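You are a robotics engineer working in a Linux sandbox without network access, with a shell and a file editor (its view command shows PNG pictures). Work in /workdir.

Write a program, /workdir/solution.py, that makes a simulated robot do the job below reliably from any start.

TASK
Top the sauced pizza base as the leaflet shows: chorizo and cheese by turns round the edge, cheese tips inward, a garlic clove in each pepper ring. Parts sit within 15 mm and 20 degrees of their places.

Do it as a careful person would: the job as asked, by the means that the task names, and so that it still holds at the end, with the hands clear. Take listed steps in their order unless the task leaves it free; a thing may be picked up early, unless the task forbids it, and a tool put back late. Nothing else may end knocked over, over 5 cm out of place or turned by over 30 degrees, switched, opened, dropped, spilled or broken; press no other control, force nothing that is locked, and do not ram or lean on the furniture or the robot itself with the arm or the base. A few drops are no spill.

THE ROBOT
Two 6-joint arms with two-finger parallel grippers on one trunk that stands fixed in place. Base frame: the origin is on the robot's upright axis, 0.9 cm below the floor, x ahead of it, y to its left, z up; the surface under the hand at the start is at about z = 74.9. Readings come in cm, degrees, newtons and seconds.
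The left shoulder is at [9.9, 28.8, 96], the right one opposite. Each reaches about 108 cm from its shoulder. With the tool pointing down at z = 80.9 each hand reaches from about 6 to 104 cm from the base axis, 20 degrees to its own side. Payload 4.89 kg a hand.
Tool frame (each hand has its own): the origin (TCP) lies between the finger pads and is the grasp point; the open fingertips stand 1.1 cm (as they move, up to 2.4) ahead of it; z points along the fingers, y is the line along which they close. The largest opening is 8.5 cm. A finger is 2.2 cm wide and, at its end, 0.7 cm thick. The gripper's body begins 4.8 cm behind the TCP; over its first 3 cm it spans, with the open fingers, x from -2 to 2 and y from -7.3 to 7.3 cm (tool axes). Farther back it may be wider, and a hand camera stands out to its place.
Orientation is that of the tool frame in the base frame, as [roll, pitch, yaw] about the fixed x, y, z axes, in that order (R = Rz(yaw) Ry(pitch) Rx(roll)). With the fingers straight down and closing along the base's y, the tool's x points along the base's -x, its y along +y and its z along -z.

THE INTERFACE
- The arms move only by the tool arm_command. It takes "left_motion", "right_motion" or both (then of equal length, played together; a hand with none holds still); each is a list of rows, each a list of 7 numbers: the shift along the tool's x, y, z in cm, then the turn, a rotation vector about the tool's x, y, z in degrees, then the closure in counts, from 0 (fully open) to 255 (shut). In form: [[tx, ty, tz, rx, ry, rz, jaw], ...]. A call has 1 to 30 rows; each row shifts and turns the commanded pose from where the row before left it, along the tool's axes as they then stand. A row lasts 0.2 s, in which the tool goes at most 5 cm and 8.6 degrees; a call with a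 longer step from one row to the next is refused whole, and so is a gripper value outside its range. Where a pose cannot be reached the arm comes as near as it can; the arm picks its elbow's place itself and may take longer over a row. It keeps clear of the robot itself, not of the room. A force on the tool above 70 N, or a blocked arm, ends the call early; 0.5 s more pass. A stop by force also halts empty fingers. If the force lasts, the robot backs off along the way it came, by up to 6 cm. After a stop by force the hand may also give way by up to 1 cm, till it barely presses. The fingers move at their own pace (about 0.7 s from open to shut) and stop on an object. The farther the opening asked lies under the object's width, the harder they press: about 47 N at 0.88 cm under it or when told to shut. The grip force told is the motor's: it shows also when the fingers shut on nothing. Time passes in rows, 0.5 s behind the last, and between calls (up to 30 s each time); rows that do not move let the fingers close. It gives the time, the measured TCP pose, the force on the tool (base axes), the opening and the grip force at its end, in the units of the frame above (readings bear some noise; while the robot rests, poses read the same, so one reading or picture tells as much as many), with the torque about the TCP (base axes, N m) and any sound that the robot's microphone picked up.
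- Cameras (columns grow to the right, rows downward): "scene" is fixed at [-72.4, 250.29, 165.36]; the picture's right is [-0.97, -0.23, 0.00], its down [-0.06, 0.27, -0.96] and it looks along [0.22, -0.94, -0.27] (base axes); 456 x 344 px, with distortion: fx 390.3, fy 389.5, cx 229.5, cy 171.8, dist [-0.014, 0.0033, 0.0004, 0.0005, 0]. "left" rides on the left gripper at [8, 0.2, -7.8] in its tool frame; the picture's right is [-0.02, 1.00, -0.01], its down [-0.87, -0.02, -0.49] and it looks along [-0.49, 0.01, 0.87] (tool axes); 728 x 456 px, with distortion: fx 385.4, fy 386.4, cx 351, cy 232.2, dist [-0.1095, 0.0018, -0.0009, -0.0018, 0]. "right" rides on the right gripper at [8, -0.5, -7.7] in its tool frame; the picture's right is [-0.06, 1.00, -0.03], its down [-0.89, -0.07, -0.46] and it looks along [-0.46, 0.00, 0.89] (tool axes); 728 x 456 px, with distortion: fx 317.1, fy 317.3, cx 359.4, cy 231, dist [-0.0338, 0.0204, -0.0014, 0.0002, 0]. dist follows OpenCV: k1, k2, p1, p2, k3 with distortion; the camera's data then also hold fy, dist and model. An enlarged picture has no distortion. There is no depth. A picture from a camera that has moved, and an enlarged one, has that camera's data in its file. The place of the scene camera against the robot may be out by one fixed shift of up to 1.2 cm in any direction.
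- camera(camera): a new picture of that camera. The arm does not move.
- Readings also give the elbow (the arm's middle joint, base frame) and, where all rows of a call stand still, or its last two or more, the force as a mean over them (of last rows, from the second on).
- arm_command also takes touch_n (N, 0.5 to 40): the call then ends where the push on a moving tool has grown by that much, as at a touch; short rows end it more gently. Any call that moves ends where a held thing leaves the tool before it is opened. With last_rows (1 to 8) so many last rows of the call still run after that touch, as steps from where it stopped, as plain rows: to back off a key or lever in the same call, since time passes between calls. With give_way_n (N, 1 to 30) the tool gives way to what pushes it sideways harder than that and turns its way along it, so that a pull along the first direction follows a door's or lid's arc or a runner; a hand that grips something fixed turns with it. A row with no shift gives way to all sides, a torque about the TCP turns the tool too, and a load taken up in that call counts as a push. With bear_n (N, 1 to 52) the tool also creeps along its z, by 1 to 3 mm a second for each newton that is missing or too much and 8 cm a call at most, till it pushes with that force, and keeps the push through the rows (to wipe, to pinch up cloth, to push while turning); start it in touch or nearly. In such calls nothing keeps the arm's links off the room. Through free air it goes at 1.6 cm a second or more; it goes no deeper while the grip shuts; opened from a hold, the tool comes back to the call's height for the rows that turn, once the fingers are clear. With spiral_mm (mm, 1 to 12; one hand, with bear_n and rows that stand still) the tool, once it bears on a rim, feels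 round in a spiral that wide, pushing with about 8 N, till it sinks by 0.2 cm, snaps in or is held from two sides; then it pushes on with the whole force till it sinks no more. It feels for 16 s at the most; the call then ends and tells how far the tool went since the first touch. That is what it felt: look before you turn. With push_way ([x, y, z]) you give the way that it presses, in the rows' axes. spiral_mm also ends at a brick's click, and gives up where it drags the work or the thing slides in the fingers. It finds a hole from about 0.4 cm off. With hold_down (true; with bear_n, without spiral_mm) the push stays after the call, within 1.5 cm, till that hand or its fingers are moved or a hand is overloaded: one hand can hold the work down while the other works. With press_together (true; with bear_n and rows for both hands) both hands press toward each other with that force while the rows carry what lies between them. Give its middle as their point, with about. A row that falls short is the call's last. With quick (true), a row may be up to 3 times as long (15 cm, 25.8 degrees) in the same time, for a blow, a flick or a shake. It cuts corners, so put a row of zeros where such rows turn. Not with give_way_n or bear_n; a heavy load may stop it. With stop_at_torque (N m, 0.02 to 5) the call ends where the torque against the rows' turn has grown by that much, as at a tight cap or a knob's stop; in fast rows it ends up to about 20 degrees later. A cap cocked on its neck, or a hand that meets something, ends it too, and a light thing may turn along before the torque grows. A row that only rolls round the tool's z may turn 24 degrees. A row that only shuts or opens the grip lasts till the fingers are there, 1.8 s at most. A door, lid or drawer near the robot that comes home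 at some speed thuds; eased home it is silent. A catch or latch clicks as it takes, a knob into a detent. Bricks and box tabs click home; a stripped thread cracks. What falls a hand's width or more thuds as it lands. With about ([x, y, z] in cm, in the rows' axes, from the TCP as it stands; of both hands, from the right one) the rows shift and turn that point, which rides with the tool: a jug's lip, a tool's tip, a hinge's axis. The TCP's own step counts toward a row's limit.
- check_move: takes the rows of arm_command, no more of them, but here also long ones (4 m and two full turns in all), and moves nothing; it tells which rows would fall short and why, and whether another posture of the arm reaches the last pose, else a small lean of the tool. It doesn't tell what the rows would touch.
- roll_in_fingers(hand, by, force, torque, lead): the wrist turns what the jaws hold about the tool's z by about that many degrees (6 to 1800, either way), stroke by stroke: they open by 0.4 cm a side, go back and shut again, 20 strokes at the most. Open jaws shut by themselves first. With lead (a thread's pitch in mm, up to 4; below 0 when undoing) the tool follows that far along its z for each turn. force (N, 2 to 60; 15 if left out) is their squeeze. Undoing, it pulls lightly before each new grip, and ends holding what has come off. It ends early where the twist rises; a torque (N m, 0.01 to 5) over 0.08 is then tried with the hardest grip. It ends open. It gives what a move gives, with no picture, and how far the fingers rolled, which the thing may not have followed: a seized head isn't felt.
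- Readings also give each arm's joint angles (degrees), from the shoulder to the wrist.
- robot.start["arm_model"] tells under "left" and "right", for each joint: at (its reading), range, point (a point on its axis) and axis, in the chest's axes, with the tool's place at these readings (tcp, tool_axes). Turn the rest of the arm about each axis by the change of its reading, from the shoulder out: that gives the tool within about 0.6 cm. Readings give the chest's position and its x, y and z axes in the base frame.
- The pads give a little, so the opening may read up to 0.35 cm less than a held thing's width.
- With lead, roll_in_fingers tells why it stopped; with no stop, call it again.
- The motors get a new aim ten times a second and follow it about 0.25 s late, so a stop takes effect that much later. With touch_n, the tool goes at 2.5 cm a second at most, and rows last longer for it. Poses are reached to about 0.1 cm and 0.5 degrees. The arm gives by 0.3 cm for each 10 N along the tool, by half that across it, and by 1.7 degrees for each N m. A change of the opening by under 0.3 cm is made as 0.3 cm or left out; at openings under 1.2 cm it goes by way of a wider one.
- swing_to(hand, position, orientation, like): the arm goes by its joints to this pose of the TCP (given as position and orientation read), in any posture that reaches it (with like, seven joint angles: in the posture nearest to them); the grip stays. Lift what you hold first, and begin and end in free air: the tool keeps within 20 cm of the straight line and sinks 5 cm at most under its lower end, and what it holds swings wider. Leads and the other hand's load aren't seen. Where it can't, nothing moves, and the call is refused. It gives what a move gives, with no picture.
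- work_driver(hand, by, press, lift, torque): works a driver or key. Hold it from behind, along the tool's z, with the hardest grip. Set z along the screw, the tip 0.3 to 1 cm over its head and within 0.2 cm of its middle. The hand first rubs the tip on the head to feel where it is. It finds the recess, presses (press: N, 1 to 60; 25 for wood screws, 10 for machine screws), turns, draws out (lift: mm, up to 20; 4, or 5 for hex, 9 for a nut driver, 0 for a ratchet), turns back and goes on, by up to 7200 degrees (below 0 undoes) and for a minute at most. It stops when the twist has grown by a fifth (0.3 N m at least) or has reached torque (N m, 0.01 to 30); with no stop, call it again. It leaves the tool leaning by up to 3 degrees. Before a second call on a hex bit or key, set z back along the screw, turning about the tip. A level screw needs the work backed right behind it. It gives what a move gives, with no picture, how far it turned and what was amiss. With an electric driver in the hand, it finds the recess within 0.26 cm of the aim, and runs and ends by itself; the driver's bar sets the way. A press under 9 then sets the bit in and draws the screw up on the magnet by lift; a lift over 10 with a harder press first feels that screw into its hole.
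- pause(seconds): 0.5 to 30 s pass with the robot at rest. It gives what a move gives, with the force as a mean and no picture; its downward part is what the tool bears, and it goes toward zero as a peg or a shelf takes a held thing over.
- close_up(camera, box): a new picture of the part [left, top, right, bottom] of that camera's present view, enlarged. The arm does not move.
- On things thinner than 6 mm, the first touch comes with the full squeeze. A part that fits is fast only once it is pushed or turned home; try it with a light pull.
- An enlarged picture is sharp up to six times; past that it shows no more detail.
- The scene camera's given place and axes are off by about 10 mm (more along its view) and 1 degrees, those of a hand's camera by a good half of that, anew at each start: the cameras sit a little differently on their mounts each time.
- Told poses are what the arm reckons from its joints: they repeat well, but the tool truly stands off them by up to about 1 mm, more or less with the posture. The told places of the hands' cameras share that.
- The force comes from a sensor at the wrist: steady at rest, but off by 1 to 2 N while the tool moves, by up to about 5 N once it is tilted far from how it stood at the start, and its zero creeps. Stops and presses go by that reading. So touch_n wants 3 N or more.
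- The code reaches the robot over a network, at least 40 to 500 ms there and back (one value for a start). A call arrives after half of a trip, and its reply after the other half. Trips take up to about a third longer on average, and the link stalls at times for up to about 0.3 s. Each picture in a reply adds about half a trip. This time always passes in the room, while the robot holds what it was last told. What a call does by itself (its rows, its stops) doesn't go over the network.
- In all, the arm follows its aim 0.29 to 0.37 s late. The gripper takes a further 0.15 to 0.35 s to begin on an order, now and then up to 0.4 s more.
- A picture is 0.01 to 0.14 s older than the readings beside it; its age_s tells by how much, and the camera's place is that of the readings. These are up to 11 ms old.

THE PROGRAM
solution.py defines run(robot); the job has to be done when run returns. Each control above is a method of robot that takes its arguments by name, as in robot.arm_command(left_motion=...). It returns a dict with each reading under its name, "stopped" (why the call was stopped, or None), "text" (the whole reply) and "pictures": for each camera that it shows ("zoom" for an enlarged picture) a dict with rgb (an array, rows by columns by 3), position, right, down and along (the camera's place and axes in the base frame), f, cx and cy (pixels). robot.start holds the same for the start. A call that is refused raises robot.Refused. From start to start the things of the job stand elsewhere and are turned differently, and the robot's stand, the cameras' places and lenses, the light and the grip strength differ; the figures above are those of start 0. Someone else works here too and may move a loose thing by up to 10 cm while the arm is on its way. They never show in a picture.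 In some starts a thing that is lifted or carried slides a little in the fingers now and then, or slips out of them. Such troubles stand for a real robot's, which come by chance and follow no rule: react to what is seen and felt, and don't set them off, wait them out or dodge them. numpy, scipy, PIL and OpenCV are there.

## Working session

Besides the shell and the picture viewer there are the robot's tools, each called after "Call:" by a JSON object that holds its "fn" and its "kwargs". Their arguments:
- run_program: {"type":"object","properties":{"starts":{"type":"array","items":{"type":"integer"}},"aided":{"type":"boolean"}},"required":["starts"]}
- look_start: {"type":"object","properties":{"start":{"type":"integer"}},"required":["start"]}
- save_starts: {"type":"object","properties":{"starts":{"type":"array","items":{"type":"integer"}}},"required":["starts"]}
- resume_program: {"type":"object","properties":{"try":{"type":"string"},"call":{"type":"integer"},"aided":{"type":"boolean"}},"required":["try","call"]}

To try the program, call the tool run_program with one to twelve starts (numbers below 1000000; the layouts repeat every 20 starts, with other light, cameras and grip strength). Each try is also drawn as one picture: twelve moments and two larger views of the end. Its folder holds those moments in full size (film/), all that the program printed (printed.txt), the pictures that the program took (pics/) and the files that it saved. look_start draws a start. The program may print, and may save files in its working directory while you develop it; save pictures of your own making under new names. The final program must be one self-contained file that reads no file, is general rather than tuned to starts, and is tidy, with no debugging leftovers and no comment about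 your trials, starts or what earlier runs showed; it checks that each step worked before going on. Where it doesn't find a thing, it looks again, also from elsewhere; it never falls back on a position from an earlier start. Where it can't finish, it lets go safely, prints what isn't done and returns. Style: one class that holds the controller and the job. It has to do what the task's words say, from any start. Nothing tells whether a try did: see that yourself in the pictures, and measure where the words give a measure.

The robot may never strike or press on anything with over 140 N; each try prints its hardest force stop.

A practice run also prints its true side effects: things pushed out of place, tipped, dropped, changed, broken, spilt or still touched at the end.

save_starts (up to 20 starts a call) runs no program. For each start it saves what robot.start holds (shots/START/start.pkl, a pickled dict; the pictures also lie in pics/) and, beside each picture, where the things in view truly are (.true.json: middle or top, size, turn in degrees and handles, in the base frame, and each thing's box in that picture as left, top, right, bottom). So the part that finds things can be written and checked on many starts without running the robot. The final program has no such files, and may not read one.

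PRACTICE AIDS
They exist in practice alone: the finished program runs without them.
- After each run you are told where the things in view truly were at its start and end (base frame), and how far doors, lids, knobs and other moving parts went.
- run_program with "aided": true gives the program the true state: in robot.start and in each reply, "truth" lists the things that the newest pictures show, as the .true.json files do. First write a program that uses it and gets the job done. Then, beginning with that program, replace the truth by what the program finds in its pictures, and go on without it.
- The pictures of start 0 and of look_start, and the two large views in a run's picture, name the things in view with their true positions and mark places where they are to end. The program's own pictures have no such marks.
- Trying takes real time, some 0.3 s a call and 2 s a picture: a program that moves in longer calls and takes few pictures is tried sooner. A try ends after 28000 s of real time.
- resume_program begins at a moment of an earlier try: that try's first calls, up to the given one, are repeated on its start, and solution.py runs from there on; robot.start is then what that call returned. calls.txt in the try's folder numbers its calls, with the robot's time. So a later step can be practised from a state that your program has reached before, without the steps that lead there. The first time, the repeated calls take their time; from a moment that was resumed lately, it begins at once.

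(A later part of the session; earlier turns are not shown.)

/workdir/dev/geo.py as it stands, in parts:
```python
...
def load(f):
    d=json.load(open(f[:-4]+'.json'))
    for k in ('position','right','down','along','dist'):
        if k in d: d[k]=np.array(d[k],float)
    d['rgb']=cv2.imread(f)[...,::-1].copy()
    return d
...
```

```bash
cd /workdir; cat dev/p2_vision.py
```

```text
# ---------------------------------------------------------------- the pizza base

def spot_sauce(views, z):
    """Rough centre and radius of the large red disc, or None."""
    grid = level_grid(WORK_AREA, z, 2)
    red, seen = np.zeros((2, *grid.shape[:2]), np.float32)
    for view in views:
        colours, clear = sample(view, grid)
        colours = log_colour(colours)
        red += clear & (colours[..., 0] - colours[..., 1] > 0.55)
        seen += clear
    share = red / np.maximum(seen, 1)
    reach = np.hypot(*np.mgrid[-32:33, -32:33]) / 2
    best = (0.3, None)
    for radius in np.arange(10.5, 14.6, 0.5):
        disc, rim = reach < radius, (reach >= radius) & (reach < radius + 1.5)
        match = cv2.filter2D(share, -1, disc / disc.sum() - rim / rim.sum())
        band = disc & (reach > radius - 1.5)
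        match += cv2.filter2D(share, -1, band / band.sum() - rim / rim.sum())
        _, peak, _, (column, row) = cv2.minMaxLoc(match / 2)
        if peak > best[0]:
            best = (peak, (grid[row, column].astype(float), radius))
    return best[1]


def sauce_edge(view, centre, radius, span):
    """Where sauce meets crust, sought within `span` of the given circle.

    Returns rays to it in the camera's axes, and how many rays there should have been.
    """
    outward = heading(np.arange(0.0, 360.0, 3.0))
    points = centre + outward[:, None] * (radius + np.arange(-span, span, 0.02))[:, None]
    colours, clear = sample(view, points)
    redness = log_colour(colours) @ np.float32([1, -1, 0])
    rise = gaussian_filter1d(-redness if span > 1 else colours[..., 1], 4, axis=1, order=1)
    sight = unit(centre + outward * radius - view.eye)
    in_sight = clear.all(axis=1) & ((sight * outward).sum(axis=1) > -0.3) & (sight[:, 2] < -0.55)
    found = in_sight & (redness[:, :8].mean(axis=1) - redness[:, -8:].mean(axis=1) > 0.12)
    return (points[found, rise[found].argmax(axis=1)] - view.eye) @ view.axes.T, in_sight.sum()


def sauce_in_place(view, centre, radius, span):
    """False where the view shows that the sauce's edge is not within `span` of this circle."""
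    edge, expected = sauce_edge(view, centre, radius, span)
    return expected < 12 or len(edge) > 0.6 * expected


def calibrate(views, centre, radius, table=None):
    """Fit the sauce's circle and both cameras' mounting errors to its edge in all views."""
    mount = {"left": slice(4, 10), "right": slice(10, 16)}

    def misfit(guess, edges):
        parts = [0.05 * guess[4:]]
        if table is not None:
            parts.append(np.full(40, guess[2] - table - SAUCE_HEIGHT * guess[3] / SAUCE_RADIUS))
        for view, edge in zip(views, edges):
            view = remounted(view, guess[mount[view.hand]])
            parts.append(apart(cast(view.eye, edge @ view.axes, guess[2]), guess) - guess[3])
        return np.concatenate(parts)

    found = np.r_[centre, radius, np.zeros(12)]
    for span in (1.8, 0.6, 0.4):
        edges = [sauce_edge(remounted(view, found[mount[view.hand]]), found[:3], found[3], span)[0]
                 for view in views]
        found = least_squares(misfit, found, args=(edges,), loss="soft_l1", f_scale=0.04).x
    return found[:3], found[3], {hand: found[mount[hand]] for hand in SIDE}


def centre_sauce(views, centre, radius):
    """Refine the centre of a sauce disc whose height and radius are known."""
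    for span in (1.8, 0.6, 0.4):
        edge = np.vstack([cast(view.eye, sauce_edge(view, centre, radius, span)[0] @ view.axes, centre[2])
                          for view in views])
        if len(edge) < 40:
            return None
        fit = least_squares(lambda guess: apart(edge, guess) - radius, centre[:2], loss="soft_l1", f_scale=0.04)
        centre = np.r_[fit.x, centre[2]]
    return centre


# Points all round the crust, half a degree apart, in units of the sauce's radius.
CRUST_BAND = heading(np.arange(0.0, 360.0, 0.5)) * np.linspace(1.02, 1.15, 66)[:, None, None]


def crust_waves(colours, clear):
    """How far the crust's wavy ridge strays outward, from the colours at CRUST_BAND."""
    band = gaussian_filter(log_colour(colours).mean(axis=2), 2, mode=("nearest", "wrap"))
    smooth = gaussian_filter1d(band, 16, axis=1, mode="wrap")
    slope = np.gradient(smooth, axis=0)[14:48]
    stray = -((band - smooth)[14:48] * slope).sum(axis=0) / ((slope ** 2).sum(axis=0) + 1e-6)
    usable = gaussian_filter1d(clear.all(axis=0) * 1.0, 12, mode="wrap") > 0.95
    return np.clip(stray, -2, 2) * usable


def crust_turn(seen, drawn, about):
    """The turn within 34 degrees of `about` that lays the drawn crust on the one seen."""
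    turns = np.round(about) + np.arange(-34.0, 34.5, 0.5)
    match = np.array([seen @ np.roll(drawn, round(2 * angle)) for angle in turns])
    match /= np.linalg.norm(seen) * np.linalg.norm(drawn) + 1e-9
    return turns[match.argmax()] if match.max() > 0.35 else about


# ---------------------------------------------------------------- the leaflet

def on_leaflet(leaflet, spots):
    """Base-frame points of spots on the sheet; a leaflet is (x, y, z, yaw, width)."""
    away, right = heading(leaflet[..., 3]), heading(leaflet[..., 3] - 90)
    slope = np.radians(LEAFLET_SLOPE)
    upward = away * np.cos(slope) + UP * np.sin(slope)
    spots = np.asarray(spots, float)
    return leaflet[..., :3] + leaflet[..., 4:] * (spots[..., :1] * right + spots[..., 1:] * upward)


def leaflet_corners(leaflet):
    """Corners of the wedge that the sheet and its prop take up."""
    sheet = on_leaflet(leaflet, list(product((-0.505, 0.505), (0.0, LEAFLET_LENGTH))))
    return np.vstack([sheet, sheet * (1, 1, 0) + UP * leaflet[2]])


def find_leaflet(views, table):
    """The leaflet's pose from its eight red discs on white paper, or None."""
    around = heading(np.arange(0.0, 360.0, 45.0))[:, :2]
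    redness = [cv2.GaussianBlur(log_colour(view.rgb) @ np.float32([1, -1, 0]), (0, 0), 1.5)
               for view in views]

    def contrast(trials, inside, outside):
        leaflets = np.insert(trials, 2, table, axis=1).astype(np.float32)
        spokes = LEAFLET_DISC_SIZES[:, None] * around
        spots = [(LEAFLET_DISCS[:, None] + spokes * share).reshape(-1, 2) for share in (inside, outside)]
        points = on_leaflet(leaflets[:, None, None], spots)
        total, seen = np.zeros((2, len(trials), len(spots[0])))
        for view, red in zip(views, redness):
            pixels = project(view, points).astype(np.float32).reshape(len(trials), -1, 2)
            value = cv2.remap(red, pixels, None, cv2.INTER_LINEAR).reshape(len(trials), 2, -1)
            clear = cv2.remap(view.clear, pixels, None, cv2.INTER_NEAREST).reshape(value.shape).all(axis=1)
            total += clear * np.tanh(3 * (value[:, 0] - value[:, 1]))
            seen += clear
        return (total / np.maximum(seen, 2)).mean(axis=1)

    grid = np.array(list(product(range(68, 112, 2), range(-26, 27, 2), (-12, -4, 4, 12), (38, 43))), float)
    rough = np.concatenate([contrast(part, 0.6, 1.27) for part in np.array_split(grid, 10)])
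    starts, _ = climb(lambda trials: contrast(trials, 0.7, 1.25), grid[np.argsort(-rough)[:8]], (1, 1, 3, 2))
    found, scores = climb(lambda trials: contrast(trials, 0.95, 1.07), starts[:2], (0.4, 0.4, 1.2, 0.8), 16)
    return np.insert(found[0], 2, table) if scores[0] > 0.2 else None


def read_order(view, leaflet):
    """The kinds of topping in the order of the leaflet's steps, told by their icons' colours."""
    patch = np.stack(np.meshgrid(*[np.linspace(-0.034, 0.034, 35)] * 2), axis=-1)
    icons = [log_colour(sample(view, on_leaflet(leaflet, icon + patch))[0]) for icon in LEAFLET_ICONS]
    middle = np.s_[12:23, 12:23]
    tests = {"chorizo": lambda icon: -np.median(icon[middle][..., 1]),
             "green ring": lambda icon: np.percentile(icon @ (-1, 1, 0), 90) - np.median(icon[middle] @ (-1, 1, 0)),
             "yellow ring": lambda icon: np.percentile(icon @ (1, 0, -1), 90) - np.median(icon[middle] @ (1, 0, -1)),
             "cheese": lambda icon: np.median(icon[middle] @ (1, 0, -1)) - np.percentile(icon @ (1, 0, -1), 20),
             "garlic": lambda icon: 0}
    order = [None] * len(icons)
    for kind, test in tests.items():
        step = max((step for step, taken in enumerate(order) if not taken), key=lambda step: test(icons[step]))
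        order[step] = kind
    return order


def read_pattern(view, leaflet):
    """The places that the picture from above shows, and the waves of its crust.

    A place's angle counts from the top of the picture, and so does its yaw.
    """
    def drawn(points):
        spots = LEAFLET_DISCS[-1] + (points[..., 1::-1] * (-1, 1)) * LEAFLET_DISC_SIZES[-1]
        return sample(view, on_leaflet(leaflet, spots))

    outward = heading(np.arange(0.0, 360.0, 3.0))[:, :2]
    spokes = outward[:, None] * np.linspace(0.85, 1.15, 120)[:, None]
    redness = gaussian_filter1d(log_colour(drawn(spokes)[0]) @ (1, -1, 0), 1.5, axis=1)
    red = redness > (np.percentile(redness[:, :50], 70) + np.percentile(redness[:, 75:], 70)) / 2
    edge = spokes[np.arange(len(red)), red.shape[1] - 1 - red[:, ::-1].argmax(axis=1)]

    def stretch(oval):
        return np.array([(oval[2], oval[4]), (oval[4], oval[3])])

    oval = least_squares(lambda oval: np.linalg.norm((edge - oval[:2]) @ np.linalg.inv(stretch(oval)), axis=1) - 1,
                         (0, 0, 1, 1, 0), loss="soft_l1", f_scale=0.003).x

    def colour(radius, angle, loop):
        points = (radius * heading(angle)[:2] + loop) / SAUCE_RADIUS
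        return log_colour(drawn(points[None] @ stretch(oval) + oval[:2])[0][0])

    places = []
    inner, outer = np.arange(0.0, 360.0, 90.0), np.arange(0.0, 360.0, 30.0)
    green = [np.percentile(colour(INNER_CIRCLE, angle, ring_outline(0.18)) @ (-1, 1, 0), 70) for angle in inner]
    for angle, is_green in zip(inner, green > np.median(green)):
        places += [(RINGS[0 if is_green else 1], INNER_CIRCLE, angle), ("garlic", INNER_CIRCLE, angle)]
    pale = [np.median(colour(OUTER_CIRCLE, angle, 0.5 * outward)[:, 1]) for angle in outer]
    for angle, is_pale in zip(outer, pale > np.median(pale)):
        places.append(("cheese" if is_pale else "chorizo", OUTER_CIRCLE, angle))
    places = [SimpleNamespace(kind=kind, radius=radius, angle=angle, piece=None) for kind, radius, angle in places]
    return places, crust_waves(*drawn(CRUST_BAND[..., :2] @ stretch(oval) + oval[:2]))


# ---------------------------------------------------------------- the table from above

def overhead(view, area, z, density):
    """The view laid on a level plane: window in the area's grid, log colours, weights."""
    grid = level_grid(area, z, density)
    foot, reach = view.eye[:2] - area[:2], view.eye[2] - z
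    (left, top), (right, bottom) = (
        np.clip((foot + sign * reach) * density + (0, 0), low, np.array(grid.shape[1::-1]) - 8 + low).astype(int)
        for sign, low in ((-1, 0), (1, 8)))
    window = np.s_[top:bottom, left:right]
    colours, clear = sample(view, grid[window])
    steepness = -unit(grid[window] - view.eye)[..., 2]
    weight = cv2.erode(clear.astype(np.uint8), np.ones((7, 7))) * np.clip(steepness - 0.72, 0, 0.2) / 0.2
    return window, log_colour(colours), weight.astype(np.float32)


def mosaic(views, z, density):
    """One log-colour picture of the work area from above, and where it shows anything."""
    layers = [overhead(view, WORK_AREA, z, density) for view in views]
    shape = level_grid(WORK_AREA, z, density).shape
    for _ in range(4):
        total, weights = np.zeros(shape, np.float32), np.full(shape[:2], 1e-6, np.float32)
        for window, colours, weight in layers:
            total[window] += colours * weight[..., None]
            weights[window] += weight
        picture = total / weights[..., None]
        for window, colours, weight in layers:
            if weight.any():
                colours -= np.median((colours - picture[window])[weight > 0][::7], axis=0)
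    return picture, weights > 0.05


def rectangle_corners(rectangles):
    """Corners of rectangles given as (x, y, length, width, yaw)."""
    rectangles = np.asarray(rectangles, float)[..., None, :]
    along, across = heading(rectangles[..., 4])[..., :2], heading(rectangles[..., 4] + 90)[..., :2]
    shares = np.array([(0.5, 0.5), (-0.5, 0.5), (-0.5, -0.5), (0.5, -0.5)]) * rectangles[..., 2:4]
    return rectangles[..., :2] + shares[..., :1] * along + shares[..., 1:] * across


def find_boards(views, table, pizza):
    """The wooden boards' corners; wood is warmer in colour than the table."""
    density = 5
    picture, seen = mosaic(views, table + BOARD_HEIGHT, density)
    warmth = cv2.GaussianBlur(picture @ np.float32([1, 0, -1]), (0, 0), 1.0)
    seen &= apart(level_grid(WORK_AREA, table, density), pizza.centre) > PAN_RADIUS * pizza.scale
    seen = seen.astype(np.uint8)

    def contrast(trials, offset):
        corners = rectangle_corners(trials)
        sides = np.roll(corners, -1, axis=1) - corners
        points = corners[:, :, None] + sides[:, :, None] * np.linspace(0.05, 0.95, 12)[:, None]
        outward = unit(sides[..., ::-1] * (1, -1))[:, :, None]
        cells = [((points + sign * offset * outward - WORK_AREA[:2]) * density)
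                 .reshape(len(trials), -1, 2).astype(np.float32) for sign in (-1, 1)]
        inside, outside = (cv2.remap(warmth, cell, None, cv2.INTER_LINEAR) for cell in cells)
        known = np.prod([cv2.remap(seen, cell, None, cv2.INTER_NEAREST) for cell in cells], axis=0)
        return (known * np.tanh(6 * (inside - outside))).mean(axis=1) * (trials[:, 2:4].min(axis=1) > 15)

    grid = np.array(list(product(range(40, 100, 2), range(-58, 59, 2), [28], [23], range(-90, 90, 12))), float)
    rough = contrast(grid, 2.0)
    boards = []
    for _ in range(3):
        starts, _ = climb(lambda trials: contrast(trials, 1.0), grid[np.argsort(-rough)[:10]], (1, 1, 2, 2, 4))
        found, scores = climb(lambda trials: contrast(trials, 0.25), starts[:3], (0.4, 0.4, 0.8, 0.8, 1.5), 16)
        if scores[0] < 0.3:
            break
        boards.append(rectangle_corners(found[0]))
        rough[apart(grid, found[0]) < 20] = -1
    return boards


# ---------------------------------------------------------------- the toppings

def ring_outline(inset):
    angles = np.arange(0.0, 360.0, 10.0)
    return heading(angles)[:, :2] * (2.5 - inset + 0.2 * abs(np.sin(np.radians(2 * angles))))[:, None]


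OUTLINE = {
    "chorizo": 1.83 * heading(np.arange(0.0, 360.0, 10.0))[:, :2],
    "cheese": np.array([(-1.95, 0.5), (-1.95, -0.5), (1.68, -1.49), (1.68, 1.49)]),
    "garlic": np.array([(1.3, 0.3), (1.0, 0.52), (0.5, 0.66), (-0.1, 0.73), (-0.7, 0.72),
                        (-1.1, 0.62), (-1.3, 0.42), (-1.3, 0.02), (-1.05, -0.4), (-0.6, -0.68),
                        (-0.1, -0.77), (0.35, -0.68), (0.75, -0.42), (1.05, -0.1)]),
    "green ring": ring_outline(0.0),
    "yellow ring": ring_outline(0.0),
}
RING_HOLE = ring_outline(0.37)[::-1]
CHEESE_WITH_RIND = np.array([(-1.95, 0.5), (-1.95, -0.5), (1.95, -1.55), (1.95, 1.55)])
CLOVE_ON_EDGE = np.array([(1.3, 0.0), (0.8, 0.36), (0.2, 0.57), (-0.4, 0.6), (-1.0, 0.44), (-1.3, 0.18),
                          (-1.3, -0.18), (-1.0, -0.44), (-0.4, -0.6), (0.2, -0.57), (0.8, -0.36)])

# Weights of the log colours under which a topping stands out: (on table or board, on sauce).
CONTRAST = {
    "chorizo": ((1, -1.3, 0.3), (-1, 0, 0)),
    "cheese": ((0, 1, 0), (0, 1, 0)),
    "garlic": ((0, 0.5, 0.5), (0, 0.5, 0.5)),
    "green ring": ((-1, 1.5, -0.5), (-1, 1, 0)),
    "yellow ring": ((0.7, 0.7, -1), (0, 1, 0)),
}
YAW_STEPS = {"chorizo": (0,), "cheese": range(0, 360, 20), "garlic": range(0, 360, 30),
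             "green ring": (0, 30, 60), "yellow ring": (0, 30, 60)}


def stencil(kind, yaw, scale, density):
    """The topping's top face as a filter kernel, divided by the length of its outline."""
    fine, half = 4, int(3.2 * density)
    size = 2 * half + 1
    loops = [OUTLINE[kind]] + [RING_HOLE] * (kind in RINGS)
    loops = [loop @ turn(UP * yaw)[:2, :2].T * scale * density * fine + (size * fine - 1) / 2 for loop in loops]
    face = cv2.fillPoly(np.zeros((size * fine,) * 2, np.float32),
                        [np.round(loop).astype(np.int32) for loop in loops], 1.0)
    length = sum(cv2.arcLength(loop.astype(np.float32), True) for loop in loops) / fine
    return cv2.resize(face, (size, size), interpolation=cv2.INTER_AREA) / length


def bulge(channel):
    """Summed over a region, this tells how much of its outline runs along a falling edge."""
    channel = cv2.GaussianBlur(channel, (0, 0), 0.7)
    along_y, along_x = np.gradient(channel)
    strength = np.hypot(along_x, along_y) + 0.03
    return -np.gradient(along_x / strength, axis=1) - np.gradient(along_y / strength, axis=0)


def spot_toppings(views, area, table, pizza):
    """Rough poses of whatever looks like a topping in the area, the likeliest first."""
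    density, heights = 7, table + np.array([0.75, 1.35, 2.0])
    grid = level_grid(area, table, density)
    radius = apart(grid, pizza.centre) / pizza.scale
    on_sauce, on_rim = radius < SAUCE_RADIUS + 1, abs(radius - PAN_RADIUS + 0.8) < 1.5
    fused = np.zeros((len(heights), len(CONTRAST) + 1, *radius.shape), np.float32)
    for view in views:
        window, colours, weight = overhead(view, area, heights[1], density)
        layers = [weight * np.where(on_sauce[window], bulge(colours @ np.float32(red)),
                                    bulge(colours @ np.float32(plain))) for plain, red in CONTRAST.values()]
        foot = (view.eye[:2] - grid[window][0, 0, :2]) * density
        for level, z in zip(fused, heights):
            shrink = (view.eye[2] - z) / (view.eye[2] - heights[1])
            warp = np.column_stack([np.eye(2) * shrink, foot * (1 - shrink)])
            for total, layer in zip(level, layers + [weight]):
                total[window] += cv2.warpAffine(layer, warp, weight.shape[::-1])
    spotted = []
    for index, kind in enumerate(CONTRAST):
        options = list(product(range(len(heights)), YAW_STEPS[kind]))
        means = fused[:, index] / (fused[:, -1] + 0.05)
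        best, choice = np.zeros(radius.shape, np.float32), np.zeros(radius.shape, np.uint8)
        for number, (level, yaw) in enumerate(options):
            match = cv2.filter2D(means[level], -1, stencil(kind, yaw, pizza.scale, density))
            choice[match > best] = number
            best = np.maximum(best, match)
        peaks = (best == cv2.dilate(best, np.ones((15, 15)))) & (best > 0.15) & ~on_rim
        for row, column in np.argwhere(peaks):
            level, yaw = options[choice[row, column]]
            centre = np.r_[grid[row, column, :2], heights[level] - (0.1 if kind == "garlic" else 0.35)]
            spotted.append(SimpleNamespace(kind=kind, centre=centre, axes=turn(UP * yaw), score=best[row, column]))
    return sorted(spotted, key=lambda piece: -piece.score)


def rim_points(loop, count):
    """Evenly spaced points along a closed outline, with their outward normals."""
    sides = np.roll(loop, -1, axis=0) - loop
    lengths = np.linalg.norm(sides, axis=1)
    ends = np.cumsum(lengths)
    marks = (np.arange(count) + 0.5) * ends[-1] / count
    index = np.searchsorted(ends, marks)
    points = loop[index] + sides[index] * (1 - (ends[index] - marks) / lengths[index])[:, None]
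    return points, unit(sides[index, ::-1] * (1, -1))


def edge_maps(view, centre, blur):
    """Slopes of the log colours on a level patch round the centre, as heights of steps."""
    density, reach = min(1.6 / blur, 36), 5.0
    area = np.r_[centre[:2] - reach, centre[:2] + reach]
    colours, clear = sample(view, level_grid(area, centre[2], density))
    colours = cv2.GaussianBlur(log_colour(colours), (0, 0), blur * density)
    pixel = np.linalg.norm(view.eye - centre) / view.focal[0]
    slopes = np.stack(np.gradient(colours, axis=(1, 0)), axis=2) * clear[..., None, None]
    slopes[[0, -1]] = slopes[:, [0, -1]] = 0
    return SimpleNamespace(slopes=(slopes * 2.5 * np.hypot(blur, pixel) * density).astype(np.float32),
                           eye=view.eye, z=centre[2], origin=area[:2], density=density)


def pose_axes(poses):
    """Axes of toppings whose poses are (x, y, z of the top face, yaw, tilt about x, tilt about y)."""
    return turn(poses[:, [4, 5, 3]] * (1, 1, 0)) @ turn(poses[:, 3:4] * UP)


def edge_support(kind, loops, scale, maps, contrast, poses):
    """For each pose, the share of the topping's visible edges that the pictures bear out."""
    flat, outward = (np.vstack(part) for part in zip(*(rim_points(loop, 32) for loop in loops)))
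    axes = pose_axes(poses).astype(np.float32)
    plane, up = axes[:, :, :2].transpose(0, 2, 1), axes[:, None, :, 2]
    rim = np.float32(flat * scale) @ plane + np.float32(poses[:, None, :3])
    normals = np.float32(outward) @ plane
    tangents = np.cross(up, normals)
    support = 0
    for patch in maps:
        sight = rim - np.float32(patch.eye)
        across = unit(np.cross(sight, tangents)[..., :2] + np.float32(1e-6))

        def response(offsets):
            spots = patch.eye[:2] + offsets[..., :2] * ((patch.z - patch.eye[2]) / offsets[..., 2:])
            cells = np.clip((spots - patch.origin) * patch.density + 0.5, 0, len(patch.slopes) - 1).astype(int)
            slopes = patch.slopes[cells[..., 1], cells[..., 0]]
            over = slopes[..., 0, :] * across[..., :1] + slopes[..., 1, :] * across[..., 1:]
            step = np.einsum("...c,...c", over, over)
            stray = np.maximum(np.einsum("...dc,...dc", slopes, slopes) - step, 0)
            return np.sqrt(step) / (np.sqrt(step + 16 * stray) + 0.2), over

        upper, over = response(sight)
        upper *= 0.65 - 0.35 * np.tanh(12 * (over @ np.float32(contrast)))
        if kind != "garlic":
            lower, _ = response(sight - up * np.float32(THICKNESS[kind] * scale))
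            facing = np.clip(-8 * np.einsum("...c,...c", unit(sight), normals) - 0.4, 0, 1)
            upper += facing * (0.7 if kind == "chorizo" else 0.3) * (lower - upper)
        support = support + upper.mean(axis=1)
    return support / len(maps)


def fit_topping(guess, views, pizza, thorough):
    """Refine a topping's pose against its edges in the views."""
    kind, scale = guess.kind, pizza.scale
    rise = 0.0 if kind == "garlic" else THICKNESS[kind] * scale / 2
    top = guess.centre + guess.axes[:, 2] * rise
    contrast = CONTRAST[kind][int(apart(top, pizza.centre) < SAUCE_RADIUS * scale)]
    maps = {blur: [edge_maps(view, top, blur) for view in views]
            for blur in ((0.14, 0.07, 0.03) if thorough else (0.1,))}
    tilt = 0.0 if kind == "garlic" else 1.0
    spread = np.array([0.2, 0.2, 0.35, 10, 9 * tilt, 9 * tilt])
    slant = swing(UP, guess.axes[:, 2])
    yaw = bearing(turn(-slant) @ guess.axes[:, 0])
    turns = {"cheese": (0, 120, 240), "garlic": (0, 60, 120, 180, 240, 300), "chorizo": (0,)}.get(kind, (0, 45))
    slants = [slant[:2], (0, 0)]
    if thorough and tilt:
        slants += list(28 * heading(np.arange(0.0, 360.0, 90.0))[:, :2])
    shapes = [[OUTLINE[kind]] + [RING_HOLE] * (kind in RINGS)]
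    if kind == "garlic":
        shapes += [[OUTLINE[kind][::-1] * (1, -1)], [CLOVE_ON_EDGE]]
    results = []
    for face, loops in enumerate(shapes):
        poses = [np.r_[top, yaw + extra, lean] for extra, lean in product(turns, slants)]
        for stage, patches in enumerate(maps.values()):
            poses, scores = climb(
                lambda trials: (edge_support(kind, loops, scale, patches, contrast, trials)
                                - 0.0006 * np.hypot(trials[:, 4], trials[:, 5])),
                poses[:(None, 5, 2)[stage]], spread * (1, 0.5, 0.25)[stage], 10 + 2 * stage, shrink=0.85)
        results.append((scores[0], face, poses[:1]))
    score, face, pose = max(results, key=lambda result: result[0])
    axes = pose_axes(pose)[0]
    return SimpleNamespace(kind=kind, centre=pose[0, :3] - axes[:, 2] * rise, axes=axes, score=score, face=face)


def face_colour(piece, view, scale):
    """Median log colour of the topping's top face."""
    flat = ring_outline(0.18) if piece.kind in RINGS else rim_points(OUTLINE[piece.kind], 36)[0] * 0.55
    local = np.column_stack([flat, np.full(len(flat), THICKNESS[piece.kind] / 2)])
    colours, _ = sample(view, (piece.centre + scale * local @ piece.axes.T)[None])
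    return np.median(log_colour(colours[0]), axis=0)


def body_points(piece, scale):
    """The corners of the topping's upper and lower faces."""
    flat = CHEESE_WITH_RIND if piece.kind == "cheese" else OUTLINE[piece.kind]
    local = [np.column_stack([flat, np.full(len(flat), side * THICKNESS[piece.kind] / 2)]) for side in (-1, 1)]
    return piece.centre + scale * np.vstack(local) @ piece.axes.T


def find_toppings(views, table, pizza, laid):
    return [piece for piece in spot_toppings(views, WORK_AREA, table, pizza) if piece.score > 0.52]
```

```bash
cd /workdir; cat dev/p3_ctl.py; cat dev/devlog.py dev/collect2.py dev/off.py dev/geo.py
```

```text
# ---------------------------------------------------------------- the robot and its job

class PizzaTopper:
    """Drives both arms, keeps a model of the table, and lays the toppings one by one."""

    def __init__(self, robot):
        self.robot = robot
        self.reading = robot.start
        self.gap = dict.fromkeys(SIDE, WIDE_OPEN)
        self.camera_error = {hand: np.zeros(6) for hand in SIDE}
        self.mount = {}
        for hand in SIDE:
            position, axes = self.pose(hand)
            view = make_view(robot.start["pictures"][hand], hand, [])
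            self.mount[hand] = (view, (view.eye - position) @ axes, view.axes @ axes)
        self.parked = set()
        self.table = NOMINAL_TABLE
        self.pizza = self.leaflet = self.drawn_crust = None
        self.boards, self.loose, self.places, self.order = [], [], [], []
        self.relief = self.draw_relief()

    # ------------------------------------------------------------ the arms

    def pose(self, hand):
        axes = Rotation.from_euler("xyz", self.reading[f"{hand}_orientation"], degrees=True).as_matrix()
        return np.array(self.reading[f"{hand}_position"], float), axes

    def posture(self, hand, position, axes):
        """How the arm stands at a tool pose: its heading, its wrist joints, and whether it gets there."""
        model = self.robot.start["arm_model"][hand]
        joints = np.array(model["point"]) + self.robot.start["chest position"]
        links = np.linalg.norm(np.diff(joints, axis=0), axis=1)
        sideways = (joints[5] - joints[0]) @ model["axis"][1]
        flange = np.subtract(model["tcp"], model["point"][5])
        length = abs(flange @ model["axis"][6])
        wrist = position - length * axes[:, 2]
        azimuth = bearing(wrist - joints[0]) - np.degrees(np.arcsin(sideways / max(apart(wrist, joints[0]), 20)))
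        across = heading(azimuth + 90)
        forward = unit(np.cross(axes[:, 2], across))
        knee = wrist - forward * np.sqrt(flange @ flange - length ** 2)
        stretch = np.hypot((knee - joints[0]) @ heading(azimuth), knee[2] - joints[0, 2])
        roll = np.degrees(np.arccos(np.clip(-axes[:, 0] @ forward, -1, 1)))
        return SimpleNamespace(azimuth=azimuth, roll=roll,
                               joints=np.array([wrist, knee, knee - sideways * across]),
                               spare=min(links[2] + links[3] - 0.7 - stretch, stretch - 16))

    def reaches(self, hand, position, axes):
        posture = self.posture(hand, position, axes)
        return posture.spare > 0 and posture.roll < 160

    def line(self, hand, start, end, step=4.0):
        """Poses from start to end, one for each row; the wrist keeps off its end stops."""
        def coordinates(position, axes):
            lean = swing(-UP, axes[:, 2])
            azimuth = self.posture(hand, position, axes).azimuth
            return np.r_[position, azimuth + wrap(bearing(turn(-lean) @ -axes[:, 0]) - azimuth), lean]

        first, last = coordinates(*start), coordinates(*end)
        change = last - first
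        rows = max(1, int(np.ceil(max(np.linalg.norm(change[:3]) / step, np.linalg.norm(change[3:]) / 7.0))))
        return [(row[:3], tool_axes(row[3], row[4:])) for row in np.linspace(first, last, rows + 1)[1:]]

    def follow(self, hand, poses, **options):
        """Move through the poses; False where the robot stopped on the way."""
        position, axes = self.pose(hand)
        counts, rows = float(np.interp(self.gap[hand], JAW_GAPS, JAW_COUNTS)), []
        for next_position, next_axes in poses:
            twist = Rotation.from_matrix(axes.T @ next_axes).as_rotvec(degrees=True)
            parts = int(np.linalg.norm(twist) // 8.5) + 1
            for part in range(parts):
                shift = (next_position - position) @ axes @ turn(twist * part / parts)
                rows.append([*(shift / parts).tolist(), *(twist / parts).tolist(), counts])
            position, axes = next_position, next_axes
        for first in range(0, len(rows), 30):
            self.reading = self.robot.arm_command(**{f"{hand}_motion": rows[first:first + 30]}, **options)
            if self.reading["stopped"]:
                return False
        return True

    def set_gap(self, hand, *gaps):
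        self.gap[hand] = gaps[-1]
        rows = [[0, 0, 0, 0, 0, 0, float(np.interp(gap, JAW_GAPS, JAW_COUNTS))] for gap in gaps]
        self.reading = self.robot.arm_command(**{f"{hand}_motion": rows + rows[-1:]})

    def grip_force(self, hand):
        return self.reading[f"{hand}_grasp_force"]

    def intrusion(self, points):
        """How far the lowest of these points lies under the top of what stands on the table."""
        cells = np.round((points[..., :2] - WORK_AREA[:2]) * RELIEF_DENSITY).astype(int)
        cells = np.clip(cells, 0, np.array(self.relief.shape[::-1]) - 1)
        return (self.relief[cells[..., 1], cells[..., 0]] - points[..., 2]).max(axis=-1)

    def hand_intrusion(self, hand, pose, gap, margin):
        position, axes = pose
        wrist = self.posture(hand, *pose).joints[:, None] + JOINT_SHELL
        return max(self.intrusion(position + hand_points(round(gap, 2), margin) @ axes.T),
                   self.intrusion(wrist.reshape(-1, 3)))

    def route(self, hand, goal):
        """The lowest way to the goal that clears everything: straight, or up, across and down."""
        start, gap = self.pose(hand), self.gap[hand]

        def raised(pose, z, back):
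            position = np.array([pose[0][0] - back, pose[0][1], z])
            for _ in range(12):
                posture = self.posture(hand, position, pose[1])
                if posture.spare < 0:
                    position = position - heading(posture.azimuth) * np.sign(position[0] - 50)
            return position, pose[1]

        def clear(poses, margin, height):
            return all(self.posture(hand, *pose).spare > -0.5
                       and self.hand_intrusion(hand, pose, gap, margin) < -height for pose in poses)

        direct = self.line(hand, start, goal)
        if clear([start] + direct, 1.5, 2.0):
            return direct
        lowest = max(start[0][2], goal[0][2])
        front = self.leaflet[0] - 10 if self.leaflet is not None else WORK_AREA[2]
        for z, detour in product(np.arange(lowest, max(lowest, self.table + 34) + 2, 2.0), (0, 1)):
            first, last = (raised(pose, z, detour * max(0, pose[0][0] - front)) for pose in (start, goal))
            out, over, down = (self.line(hand, *leg) for leg in ((start, first), (first, last), (last, goal)))
            if clear(over + [first], 1.5, 2.0) and clear(out + down, 0.1, -0.3):
                break
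        return out + over + down

    def travel(self, hand, goal):
        """Bring a hand to a pose through free air, with the other hand out of the way."""
        for other in SIDE.keys() - {hand}:
            self.park(other)
        self.parked.discard(hand)
        arrived = self.follow(hand, self.route(hand, goal) + [goal] * 2)
        return arrived and np.linalg.norm(self.pose(hand)[0] - goal[0]) < 1.0

    def park(self, hand):
        if hand not in self.parked:
            self.parked.add(hand)
            self.follow(hand, self.route(hand, (np.array([42.0, 54.0 * SIDE[hand], 106.0]), tool_axes(0))))

    def lower(self, hand, goal):
        """Go straight down to the goal, slowly at the end, till a touch; tells the way left."""
        near = (goal[0] + 1.2 * UP, goal[1])
        self.follow(hand, self.line(hand, self.pose(hand), near, 0.5) + self.line(hand, near, goal, 0.2), touch_n=4)
        return self.pose(hand)[0][2] - goal[0][2]

    def lift(self, hand, height=HOVER):
        position, axes = self.pose(hand)
        heights = [*np.linspace(0.3, 1.2, 3), *np.linspace(1.2, height, 4)[1:], height, height]
        return self.follow(hand, [(position + rise * UP, axes) for rise in heights])

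    # ------------------------------------------------------------ the cameras

    def aim(self, hand, eye, target, yaw=0.0):
        """The tool pose that has the camera at `eye` and the target in view beside the fingers."""
        upright = tool_axes(yaw)
        axes = turn(swing(upright @ FREE_SIGHT, unit(np.subtract(target, eye)))) @ upright
        return eye - axes @ self.mount[hand][1], axes

    def prepare(self, view):
        """The calibrated view, with what the fingers cover marked."""
        view = remounted(view, self.camera_error[view.hand])
        view.clear = np.ones_like(view.clear)
        for corners in view.fingers:
            hide(view, corners, 2.0 if self.camera_error[view.hand].any() else 5.0)
        return view

    def look(self, hand, target=None, radius=4.5):
        """A new picture; with a target, an enlarged one of that radius round it."""
        position, axes = self.pose(hand)
        if target is None:
            picture = self.robot.camera(camera=hand)["pictures"][hand]
        else:
            lens, offset, camera_axes = self.mount[hand]
            lens.told = (position + axes @ offset, camera_axes @ axes.T)
            lens = remounted(lens, self.camera_error[hand])
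            size = np.array(lens.rgb.shape[1::-1])
            half = radius * lens.focal[1] / max((target - lens.eye) @ lens.axes[2], 1.0)
            half = size * np.clip(half / size[1], 0.07, 0.49)
            middle = np.clip(project(lens, target), half, size - 1 - half)
            box = [int(edge) for edge in (*(middle - half), *(middle + half))]
            picture = self.robot.close_up(camera=hand, box=box)["pictures"]["zoom"]
        fingers = [position + np.array(list(product(*zip(*box)))) @ axes.T
                   for box in finger_boxes(min(self.reading[f"{hand}_finger_gap"], WIDE_OPEN))]
        return self.prepare(make_view(picture, hand, fingers))

    def look_from(self, hand, eye, target, yaw=0.0, radius=None):
        self.travel(hand, self.aim(hand, np.array(eye, float), target, yaw))
        return self.look(hand) if radius is None else self.look(hand, target, radius)

    def look_twice(self, hand, target):
        """Two enlarged pictures of a spot from well apart, along lines of sight that are free."""
        here, axes = self.pose(hand)
        spots = target + np.vstack([2.2 * heading(np.arange(0.0, 360.0, 45.0)), np.zeros(3)])
        present = float(np.clip(bearing(-axes[:, 0]), -100, 100))
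        options = []
        for distance, slant, azimuth, yaw in product((24, 33, 42), (10, 22, 34), range(0, 360, 30),
                                                     (present, 0.0)):
            sight = heading(float(azimuth)) * np.sin(np.radians(slant)) + UP * np.cos(np.radians(slant))
            pose = self.aim(hand, target + distance * sight, target, yaw)
            lean = np.linalg.norm(swing(-UP, pose[1][:, 2]))
            if lean < 40 and self.reaches(hand, *pose) and self.hand_intrusion(hand, pose, WIDE_OPEN, 1.5) < -3:
                blocked = (self.intrusion(spots[:, None] + np.arange(2.0, distance)[:, None] * sight) > 0).mean()
                cost = 60 * blocked + 0.4 * distance + 0.1 * lean + 0.4 * abs(slant - 22) + 0.03 * abs(yaw - present)
                options.append((cost, sight, pose))
        if len(options) < 2:
            return []
        pair = min(combinations(options, 2),
                   key=lambda two: two[0][0] + two[1][0] + 250 * max(0, two[0][1] @ two[1][1] - 0.8))
        views = []
        for _, _, pose in sorted(pair, key=lambda option: np.linalg.norm(option[2][0] - here)):
            self.travel(hand, pose)
            views.append(self.look(hand, target, 5.0))
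        return views

    # ------------------------------------------------------------ the model of the table

    def draw_relief(self, without=None):
        """A map of how high things stand on the table."""
        def cells(points):
            return np.round((points[:, :2] - WORK_AREA[:2]) * RELIEF_DENSITY).astype(np.int32)

        def add(loops, height):
            covered = cv2.fillPoly(np.zeros(relief.shape, np.uint8), loops, 1) > 0
            relief[covered] = np.maximum(relief[covered], height)

        grid = level_grid(WORK_AREA, self.table, RELIEF_DENSITY)
        relief = grid[..., 2].copy()
        for board in self.boards:
            add([cells(board)], self.table + BOARD_HEIGHT)
        if self.leaflet is not None:
            away, width = heading(self.leaflet[3]), self.leaflet[4]
            depth = (grid - self.leaflet[:3]) @ away
            beside = abs((grid - self.leaflet[:3]) @ np.cross(away, UP)) > width / 2 + 0.2
            slope = np.radians(LEAFLET_SLOPE)
            height = np.clip((depth + 0.4) * np.tan(slope), 0, LEAFLET_LENGTH * width * np.sin(slope) + 0.5)
            relief = np.maximum(relief, self.table + np.where(depth > 0.46 * width, 100, height * ~beside))
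        if self.pizza is not None:
            scale = self.pizza.scale
            pan = np.interp(apart(grid, self.pizza.centre) / scale, *zip(*PAN_PROFILE), right=0)
            relief = np.maximum(relief, self.table + pan * scale)
            for piece in self.loose + [place.piece for place in self.places if place.piece]:
                if piece is not without:
                    body = body_points(piece, scale)
                    hole = [cells(piece.centre + scale * RING_HOLE @ piece.axes[:, :2].T)] * (piece.kind in RINGS)
                    add([cv2.convexHull(cells(body))[:, 0]] + hole, body[:, 2].max())
        return relief

    def sweep(self, shift=(0.0, 0.0, 0.0)):
        """Pictures of the whole table and of what stands behind it."""
        views = []
        for hand in sorted(SIDE, key=self.parked.__contains__):
            self.gap[hand] = WIDE_OPEN
            for x, y, ahead, inward in SWEEP:
                eye = np.array([x, y * SIDE[hand], NOMINAL_TABLE + 40]) + np.multiply(shift, (1, SIDE[hand], 1))
                views.append(self.look_from(hand, eye, eye + (ahead, -inward * SIDE[hand], -40)))
        return views

    def free_spot(self, spots):
        """Of these points on a flat top, the one with the most free room round it, or None."""
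        circles = np.arange(0.0, 8.1, 0.5)[:, None, None] * heading(np.arange(0.0, 360.0, 6.0))
        room = [np.r_[self.intrusion(spot + circles) > 0.3, True].argmax() for spot in spots]
        return spots[int(np.argmax(room))] if max(room, default=0) > 7 else None

    def spots_before_pan(self, hand):
        centre = np.r_[self.pizza.centre[:2], self.table]
        return [centre + turn(UP * self.leaflet[3]) @ (-back, aside * SIDE[hand], 0)
                for back, aside in product((22, 25, 28), range(0, 31, 3))]

    def touch_table(self):
        """Find the table's height with the fingertips at a bare spot."""
        hand = "right"
        spot = self.free_spot(self.spots_before_pan(hand))
        if spot is None:
            return
        self.gap[hand] = 1.5
        level, axes = spot + UP * fingertip(self.gap[hand]), tool_axes(0)
        if not self.travel(hand, (level + UP * HOVER, axes)):
            return
        self.lower(hand, (level + UP * 0.9, axes))
        if not self.follow(hand, self.line(hand, self.pose(hand), (level - UP * 0.9, axes), 0.07), touch_n=3):
            self.table = self.pose(hand)[0][2] - fingertip(self.gap[hand]) + 0.03
        self.lift(hand)

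    def find_furnishings(self, views):
        """Find the leaflet and the boards; the views lose what the leaflet covers."""
        leaflet = find_leaflet(views, self.table)
        if leaflet is not None:
            self.leaflet = leaflet
        for view in views:
            hide(view, leaflet_corners(self.leaflet), 0.3)
        self.boards = find_boards(views, self.table, self.pizza)

    def survey(self):
        """Find the pizza base and the leaflet, calibrate the cameras and map the table."""
        views = []
        for shift in SWEEP_SHIFTS:
            views += self.sweep(shift)
            sauce, self.leaflet = spot_sauce(views, self.table + SAUCE_HEIGHT), find_leaflet(views, self.table)
            if sauce is not None and self.leaflet is not None:
                break
        else:
            raise RuntimeError("the pizza base or the leaflet is nowhere to be seen")
        self.relief = self.draw_relief()
        for hand in reversed(SIDE):
            for offset, yaw in CALIBRATION_VIEWS:
                eye = sauce[0] + np.multiply(offset, (1, SIDE[hand], 1))
                views.append(self.look_from(hand, eye, sauce[0], yaw * SIDE[hand]))
        for touched in (False, True):
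            *sauce, self.camera_error = calibrate(views, *sauce, self.table if touched else None)
            self.pizza = SimpleNamespace(centre=sauce[0], scale=sauce[1] / SAUCE_RADIUS, yaw=self.leaflet[3])
            self.table = sauce[0][2] - SAUCE_HEIGHT * self.pizza.scale
            views = [self.prepare(view) for view in views]
            self.find_furnishings(views)
            self.find_loose(views)
            if not touched:
                self.touch_table()

    def find_loose(self, views):
        laid = [place.piece for place in self.places if place.piece]
        self.loose = find_toppings(views, self.table, self.pizza, laid)
        self.relief = self.draw_relief()

    def read_leaflet(self):
        hand, width = "right", self.leaflet[4]
        self.gap[hand] = WIDE_OPEN
        facing = unit(UP * 0.8 - heading(self.leaflet[3]))
        middle, from_above = on_leaflet(self.leaflet, [(0.05, 0.46), LEAFLET_DISCS[-1]])
        self.order = read_order(self.look_from(hand, middle + 42 * facing, middle, radius=0.33 * width), self.leaflet)
        view = self.look_from(hand, from_above + 32 * facing, from_above, radius=0.13 * width)
        self.places, self.drawn_crust = read_pattern(view, self.leaflet)

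    def view_pizza(self, hand):
        centre = self.pizza.centre
        return [self.look_from(hand, centre + (-7, aside * SIDE[hand], 41), centre, radius=16.5 * self.pizza.scale)
                for aside in (-7, 9)]

    def locate_pizza(self, hand):
        """Measure where the base stands and how it is turned; gives the pictures taken for it."""
        radius, z = SAUCE_RADIUS * self.pizza.scale, self.pizza.centre[2]
        for _ in range(3):
            views = self.view_pizza(hand)
            if all(sauce_in_place(view, self.pizza.centre, radius, 1.5) for view in views):
                break
            sauce = spot_sauce([self.look(hand)], z)
            if sauce is not None:
                self.pizza.centre = sauce[0]
        centre = centre_sauce(views, self.pizza.centre, radius)
        if centre is None:
            raise RuntimeError("the pizza base is nowhere to be seen")
        ridge = centre + UP * CRUST_HEIGHT * self.pizza.scale + radius * CRUST_BAND
        waves = sum(crust_waves(*sample(view, ridge)) for view in views)
        self.pizza.centre, self.pizza.yaw = centre, crust_turn(waves, self.drawn_crust, self.pizza.yaw)
        return views


import pickle, time
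class Dev(PizzaTopper):
    def __init__(s, robot):
        s.T=[]; s.log=[]; s.tag='survey'; s.t0=time.time(); s.now=[]
        class Wrap:
            start=robot.start; Refused=robot.Refused
            def __getattr__(w,n):
                def f(**k):
                    r=getattr(robot,n)(**k); s.note(r); return r
                return f
        super().__init__(Wrap()); s.note(robot.start)
    def note(s,r):
        s.now=r.get('truth') or []
        for t in s.now:
            if not any(u['name']==t['name'] and np.linalg.norm(np.subtract(u['centre'],t['centre']))<.5 for u in s.T): s.T.append(dict(t,seen=len(s.log)))
    def look(s,hand,target=None,radius=4.5):
        v=super().look(hand,target,radius)
        s.log.append(dict(hand=hand,tag=s.tag,fingers=v.fingers,P=None if target is None else list(target),truth=s.now)); return v
    def travel(s,hand,goal):
        ok=super().travel(hand,goal)
        if not ok: print('short',s.tag,hand,goal[0].round(),s.pose(hand)[0].round(),(s.reading['stopped'] or '')[:150])
        return ok
    def dump(s,**k):
        pickle.dump(dict(T=s.T,log=s.log,**{n:getattr(s,n) for n in ('camera_error','table','pizza','leaflet','boards','loose','places','order','drawn_crust')},**k),open('data.pkl','wb'))
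def run(robot):
    s=Dev(robot)
    for h in SIDE: s.park(h)
    s.survey(); s.tag='leaflet'; s.read_leaflet(); s.tag='pizza'; s.locate_pizza('right'); s.tag='near'
    for h,sg in (('right',-1),('left',1)):
        for t in [t for t in s.T if t['size'][0]<7 and t['centre'][1]*sg>0]:
            s.look_twice(h,np.array(t['centre']))
    s.dump()
    print([k[:3] for k in s.order],''.join(p.kind[0] if 'ring' in p.kind else p.kind[2] for p in s.places),'yaw',s.pizza.yaw,[t['yaw']+90 for t in s.T if 'pizza' in t['name']],'table',round(s.table,2),min(t['foot_top_z'][0] for t in s.T if t['tilt']==0),len(s.T))
import sys,time,json,glob,pickle
from geo import load,loadrun,sheet,save
exec(open('/workdir/dev/p1_geo.py').read()+open('/workdir/dev/p2_vision.py').read())
np.set_printoptions(precision=2,suppress=True,linewidth=200)
NAME={'chorizo slice':'chorizo','sheep cheese piece':'cheese','garlic clove':'garlic','green pepper ring':'green ring','yellow pepper ring':'yellow ring'}
def mk(l):
    v=make_view(load(l['file']),l['hand']); v.tag=l['tag']; v.P=l.get('P')
    for lo,hi in finger_boxes(l.get('gap',8.5)):
        hide(v,np.array(l['p'])+np.array(list(product(*zip(lo,hi))))@np.array(l['R']).T,3.5)
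    return v
def yawof(p): return bearing(p.axes[:,0])
def tiltof(p): return np.degrees(np.arccos(np.clip(p.axes[2,2],-1,1)))
def yerr(p,t): return 0 if p.kind=='chorizo' else wrap(yawof(p)-t['yaw'],90 if p.kind in RINGS else 360)
import cv2,json,numpy as np,glob,pickle
def load(f):
    d=json.load(open(f[:-4]+'.json'))
    for k in ('position','right','down','along','dist'):
        if k in d: d[k]=np.array(d[k],float)
    d['rgb']=cv2.imread(f)[...,::-1].copy()
    return d
def proj(pic,P):
    c=(np.asarray(P,float)-pic['position'])@np.array([pic['right'],pic['down'],pic['along']]).T
    x=c[...,0]/c[...,2]; y=c[...,1]/c[...,2]
    k1,k2,p1,p2,k3=pic.get('dist',np.zeros(5)); r=x*x+y*y; g=1+k1*r+k2*r*r+k3*r**3
    return np.stack([pic['f']*(x*g+2*p1*x*y+p2*(r+2*x*x))+pic['cx'],pic.get('fy',pic['f'])*(y*g+p1*(r+2*y*y)+2*p2*x*y)+pic['cy']],-1)
def samp(pic,P):
    q=proj(pic,P).astype(np.float32)
    return cv2.remap(pic['rgb'],q[...,0],q[...,1],cv2.INTER_CUBIC)
def loadrun(d):
    D=json.load(open(d+'/data.json'))
    fs=[f for f in sorted(glob.glob(d+'/pics/*.png')) if '/000_' not in f]
    assert len(fs)==len(D['log']),(len(fs),len(D['log']))
    for f,l in zip(fs,D['log']): l['file']=f
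    return D
def sheet(ims,cols,w,h):
    out=np.zeros((-(-len(ims)//cols)*h,cols*w,3),np.uint8)
    for k,i in enumerate(ims):
        if i.ndim==2: i=np.dstack([i]*3)
        out[k//cols*h:k//cols*h+h,k%cols*w:k%cols*w+w]=cv2.resize(np.ascontiguousarray(i),(w,h),interpolation=cv2.INTER_AREA)
    return out
def save(n,i): cv2.imwrite('/workdir/dev/'+n,i[...,::-1] if i.ndim==3 else i)
```

```bash
cd /workdir; cat runs/007_start5/printed.txt | head -50; cat runs/007_start6/printed.txt | head -30; head -60 runs/007_start5/calls.txt; python3 -c "
import pickle
s=pickle.load(open('shots/5/start.pkl','rb'))
import pprint
pprint.pprint(s['arm_model'],width=200)
print({k:v for k,v in s.items() if k not in ('pictures','arm_model','text')})
"
```

```text
short survey right [63. 17. 97.] [ 59.  11. 109.] 
short survey left [ 64. -17.  97.] [ 59. -12. 109.] 
['gre', 'yel', 'gar', 'cho', 'che'] gryrgryroeoeoeoeoeoe yaw 12.0 [12.0] table 73.33 73.3 21
short survey right [73. 13. 97.] [ 67.   7. 109.] 
short survey right [85. -5. 91.] [ 73.  -8. 109.] 
short survey left [ 72. -22.  97.] [ 66. -10. 109.] 
short survey left [85. -4. 92.] [ 70. -12. 110.] 
short pizza right [ 78.   1. 108.] [ 73.  -2. 110.] 
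short near right [ 96. -25. 104.] [ 97. -28. 102.] 
short near left [95. 15. 97.] [95. 16. 96.] 
short near left [104.  27.  90.] [101.  24.  91.] 
['yel', 'gre', 'gar', 'cho', 'che'] yrgryrgroeoeoeoeoeoe yaw -7.5 [-8.0] table 74.12 74.1 22
1 1.9 s arm_command
2 4.6 s arm_command
3 6.5 s arm_command
4 6.6 s camera
5 8.9 s arm_command
6 9.0 s camera
7 11.3 s arm_command
8 11.4 s camera
9 13.7 s arm_command
10 13.8 s camera
11 15.7 s arm_command
12 15.8 s camera
13 18.1 s arm_command
14 18.2 s camera
15 21.2 s arm_command
16 23.0 s arm_command
17 23.1 s camera
18 25.4 s arm_command
19 25.5 s camera
20 27.8 s arm_command
21 27.9 s camera
22 30.2 s arm_command
23 30.3 s camera
24 32.2 s arm_command
25 32.3 s camera
26 34.6 s arm_command
27 34.7 s camera
28 37.9 s arm_command
29 38.0 s camera
30 42.1 s arm_command
31 42.2 s camera
32 49.1 s arm_command
33 50.3 s arm_command
34 50.4 s camera
35 53.5 s arm_command
36 53.6 s camera
37 59.5 s arm_command
38 59.6 s camera
39 63.3 s arm_command
40 63.4 s camera
41 67.6 s arm_command
42 71.5 s arm_command
43 71.5 s camera
44 75.7 s arm_command
45 75.7 s camera
46 82.7 s arm_command
47 83.9 s arm_command
48 84.0 s camera
49 87.2 s arm_command
50 87.2 s camera
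51 93.2 s arm_command
52 93.2 s camera
53 96.9 s arm_command
54 97.0 s camera
55 108.8 s arm_command
56 111.8 s arm_command
57 114.9 s arm_command
58 118.4 s arm_command
59 120.7 s arm_command
60 132.1 s arm_command
{'left': {'at': [-7.88, -6.17, 0.0, 106.2, 100.01, 90.05, -7.97],
          'axis': [[0.0, 0.0, -1.0], [-0.1371, 0.9906, 0.0], [0.0, 0.0, 0.0], [-0.1371, 0.9906, 0.0], [0.1371, -0.9906, 0.0], [0.9906, 0.1371, -0.0003], [0.0005, -0.0008, 1.0]],
          'point': [[6.0, 42.0, 0.0], [7.89, 28.33, 0.0], [7.89, 28.33, 0.0], [1.57, 40.68, 42.25], [39.81, 45.97, 35.43], [41.55, 33.39, 35.43], [51.45, 34.77, 25.42]],
          'range': [[-170.0, 170.0], [-95.0, 112.0], [0.0, 0.0], [2.0, 164.0], [-66.0, 273.0], [-170.0, 170.0], [-175.0, 175.0]],
          'slides': [False, False, False, False, False, False, False],
          'tcp': [51.44, 34.78, 11.22],
          'tool_axes': [[-1.0, 0.0017, 0.0005], [0.0017, 1.0, 0.0008], [-0.0005, 0.0008, -1.0]]},
 'right': {'at': [10.12, 13.34, 0.0, 91.91, 105.23, 90.03, 10.14],
           'axis': [[0.0, 0.0, 1.0], [-0.1757, 0.9844, 0.0], [0.0, 0.0, 0.0], [-0.1757, 0.9844, 0.0], [0.1757, -0.9844, 0.0], [-0.9844, -0.1757, 0.0003], [-0.0002, -0.0005, -1.0]],
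           'point': [[6.0, -42.0, 0.0], [3.58, -28.41, 0.0], [3.58, -28.41, 0.0], [15.53, -39.59, 41.35], [52.76, -32.94, 31.05], [50.53, -20.44, 31.05], [60.37, -18.69, 21.04]],
           'range': [[-170.0, 170.0], [-95.0, 112.0], [0.0, 0.0], [2.0, 164.0], [-66.0, 273.0], [-170.0, 170.0], [-175.0, 175.0]],
           'slides': [False, False, False, False, False, False, False],
           'tcp': [60.37, -18.7, 6.84],
           'tool_axes': [[-1.0, 0.0003, 0.0002], [0.0003, 1.0, -0.0005], [-0.0002, -0.0005, -1.0]]}}
{'stopped': None, 'clock': 0.0, 'left_position': [51.45, 34.77, 107.22], 'left_orientation': [180.0, 0.0, 179.9], 'left_force': [0.0, 0.0, 0.0], 'left_wrist_torque': [0.0, 0.0, 0.0], 'left_finger_gap': 8.52, 'left_grasp_force': 0.0, 'left_joint angles': [-7.9, -6.2, 0.0, 106.2, 100.0, 90.0, -8.0], 'left_elbow': [1.57, 40.7, 138.3], 'right_position': [60.37, -18.71, 102.83], 'right_orientation': [180.0, 0.0, -180.0], 'right_force': [0.0, 0.0, 0.0], 'right_wrist_torque': [0.0, 0.0, 0.0], 'right_finger_gap': 8.52, 'right_grasp_force': 0.0, 'right_joint angles': [10.1, 13.3, 0.0, 91.9, 105.2, 90.0, 10.1], 'right_elbow': [15.49, -39.61, 137.39], 'chest position': [-0.01, 0.01, 95.98], 'chest axes': [[1.0, -0.0002, 0.0], [0.0002, 1.0, 0.0], [0.0, 0.0, 1.0]]}
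```

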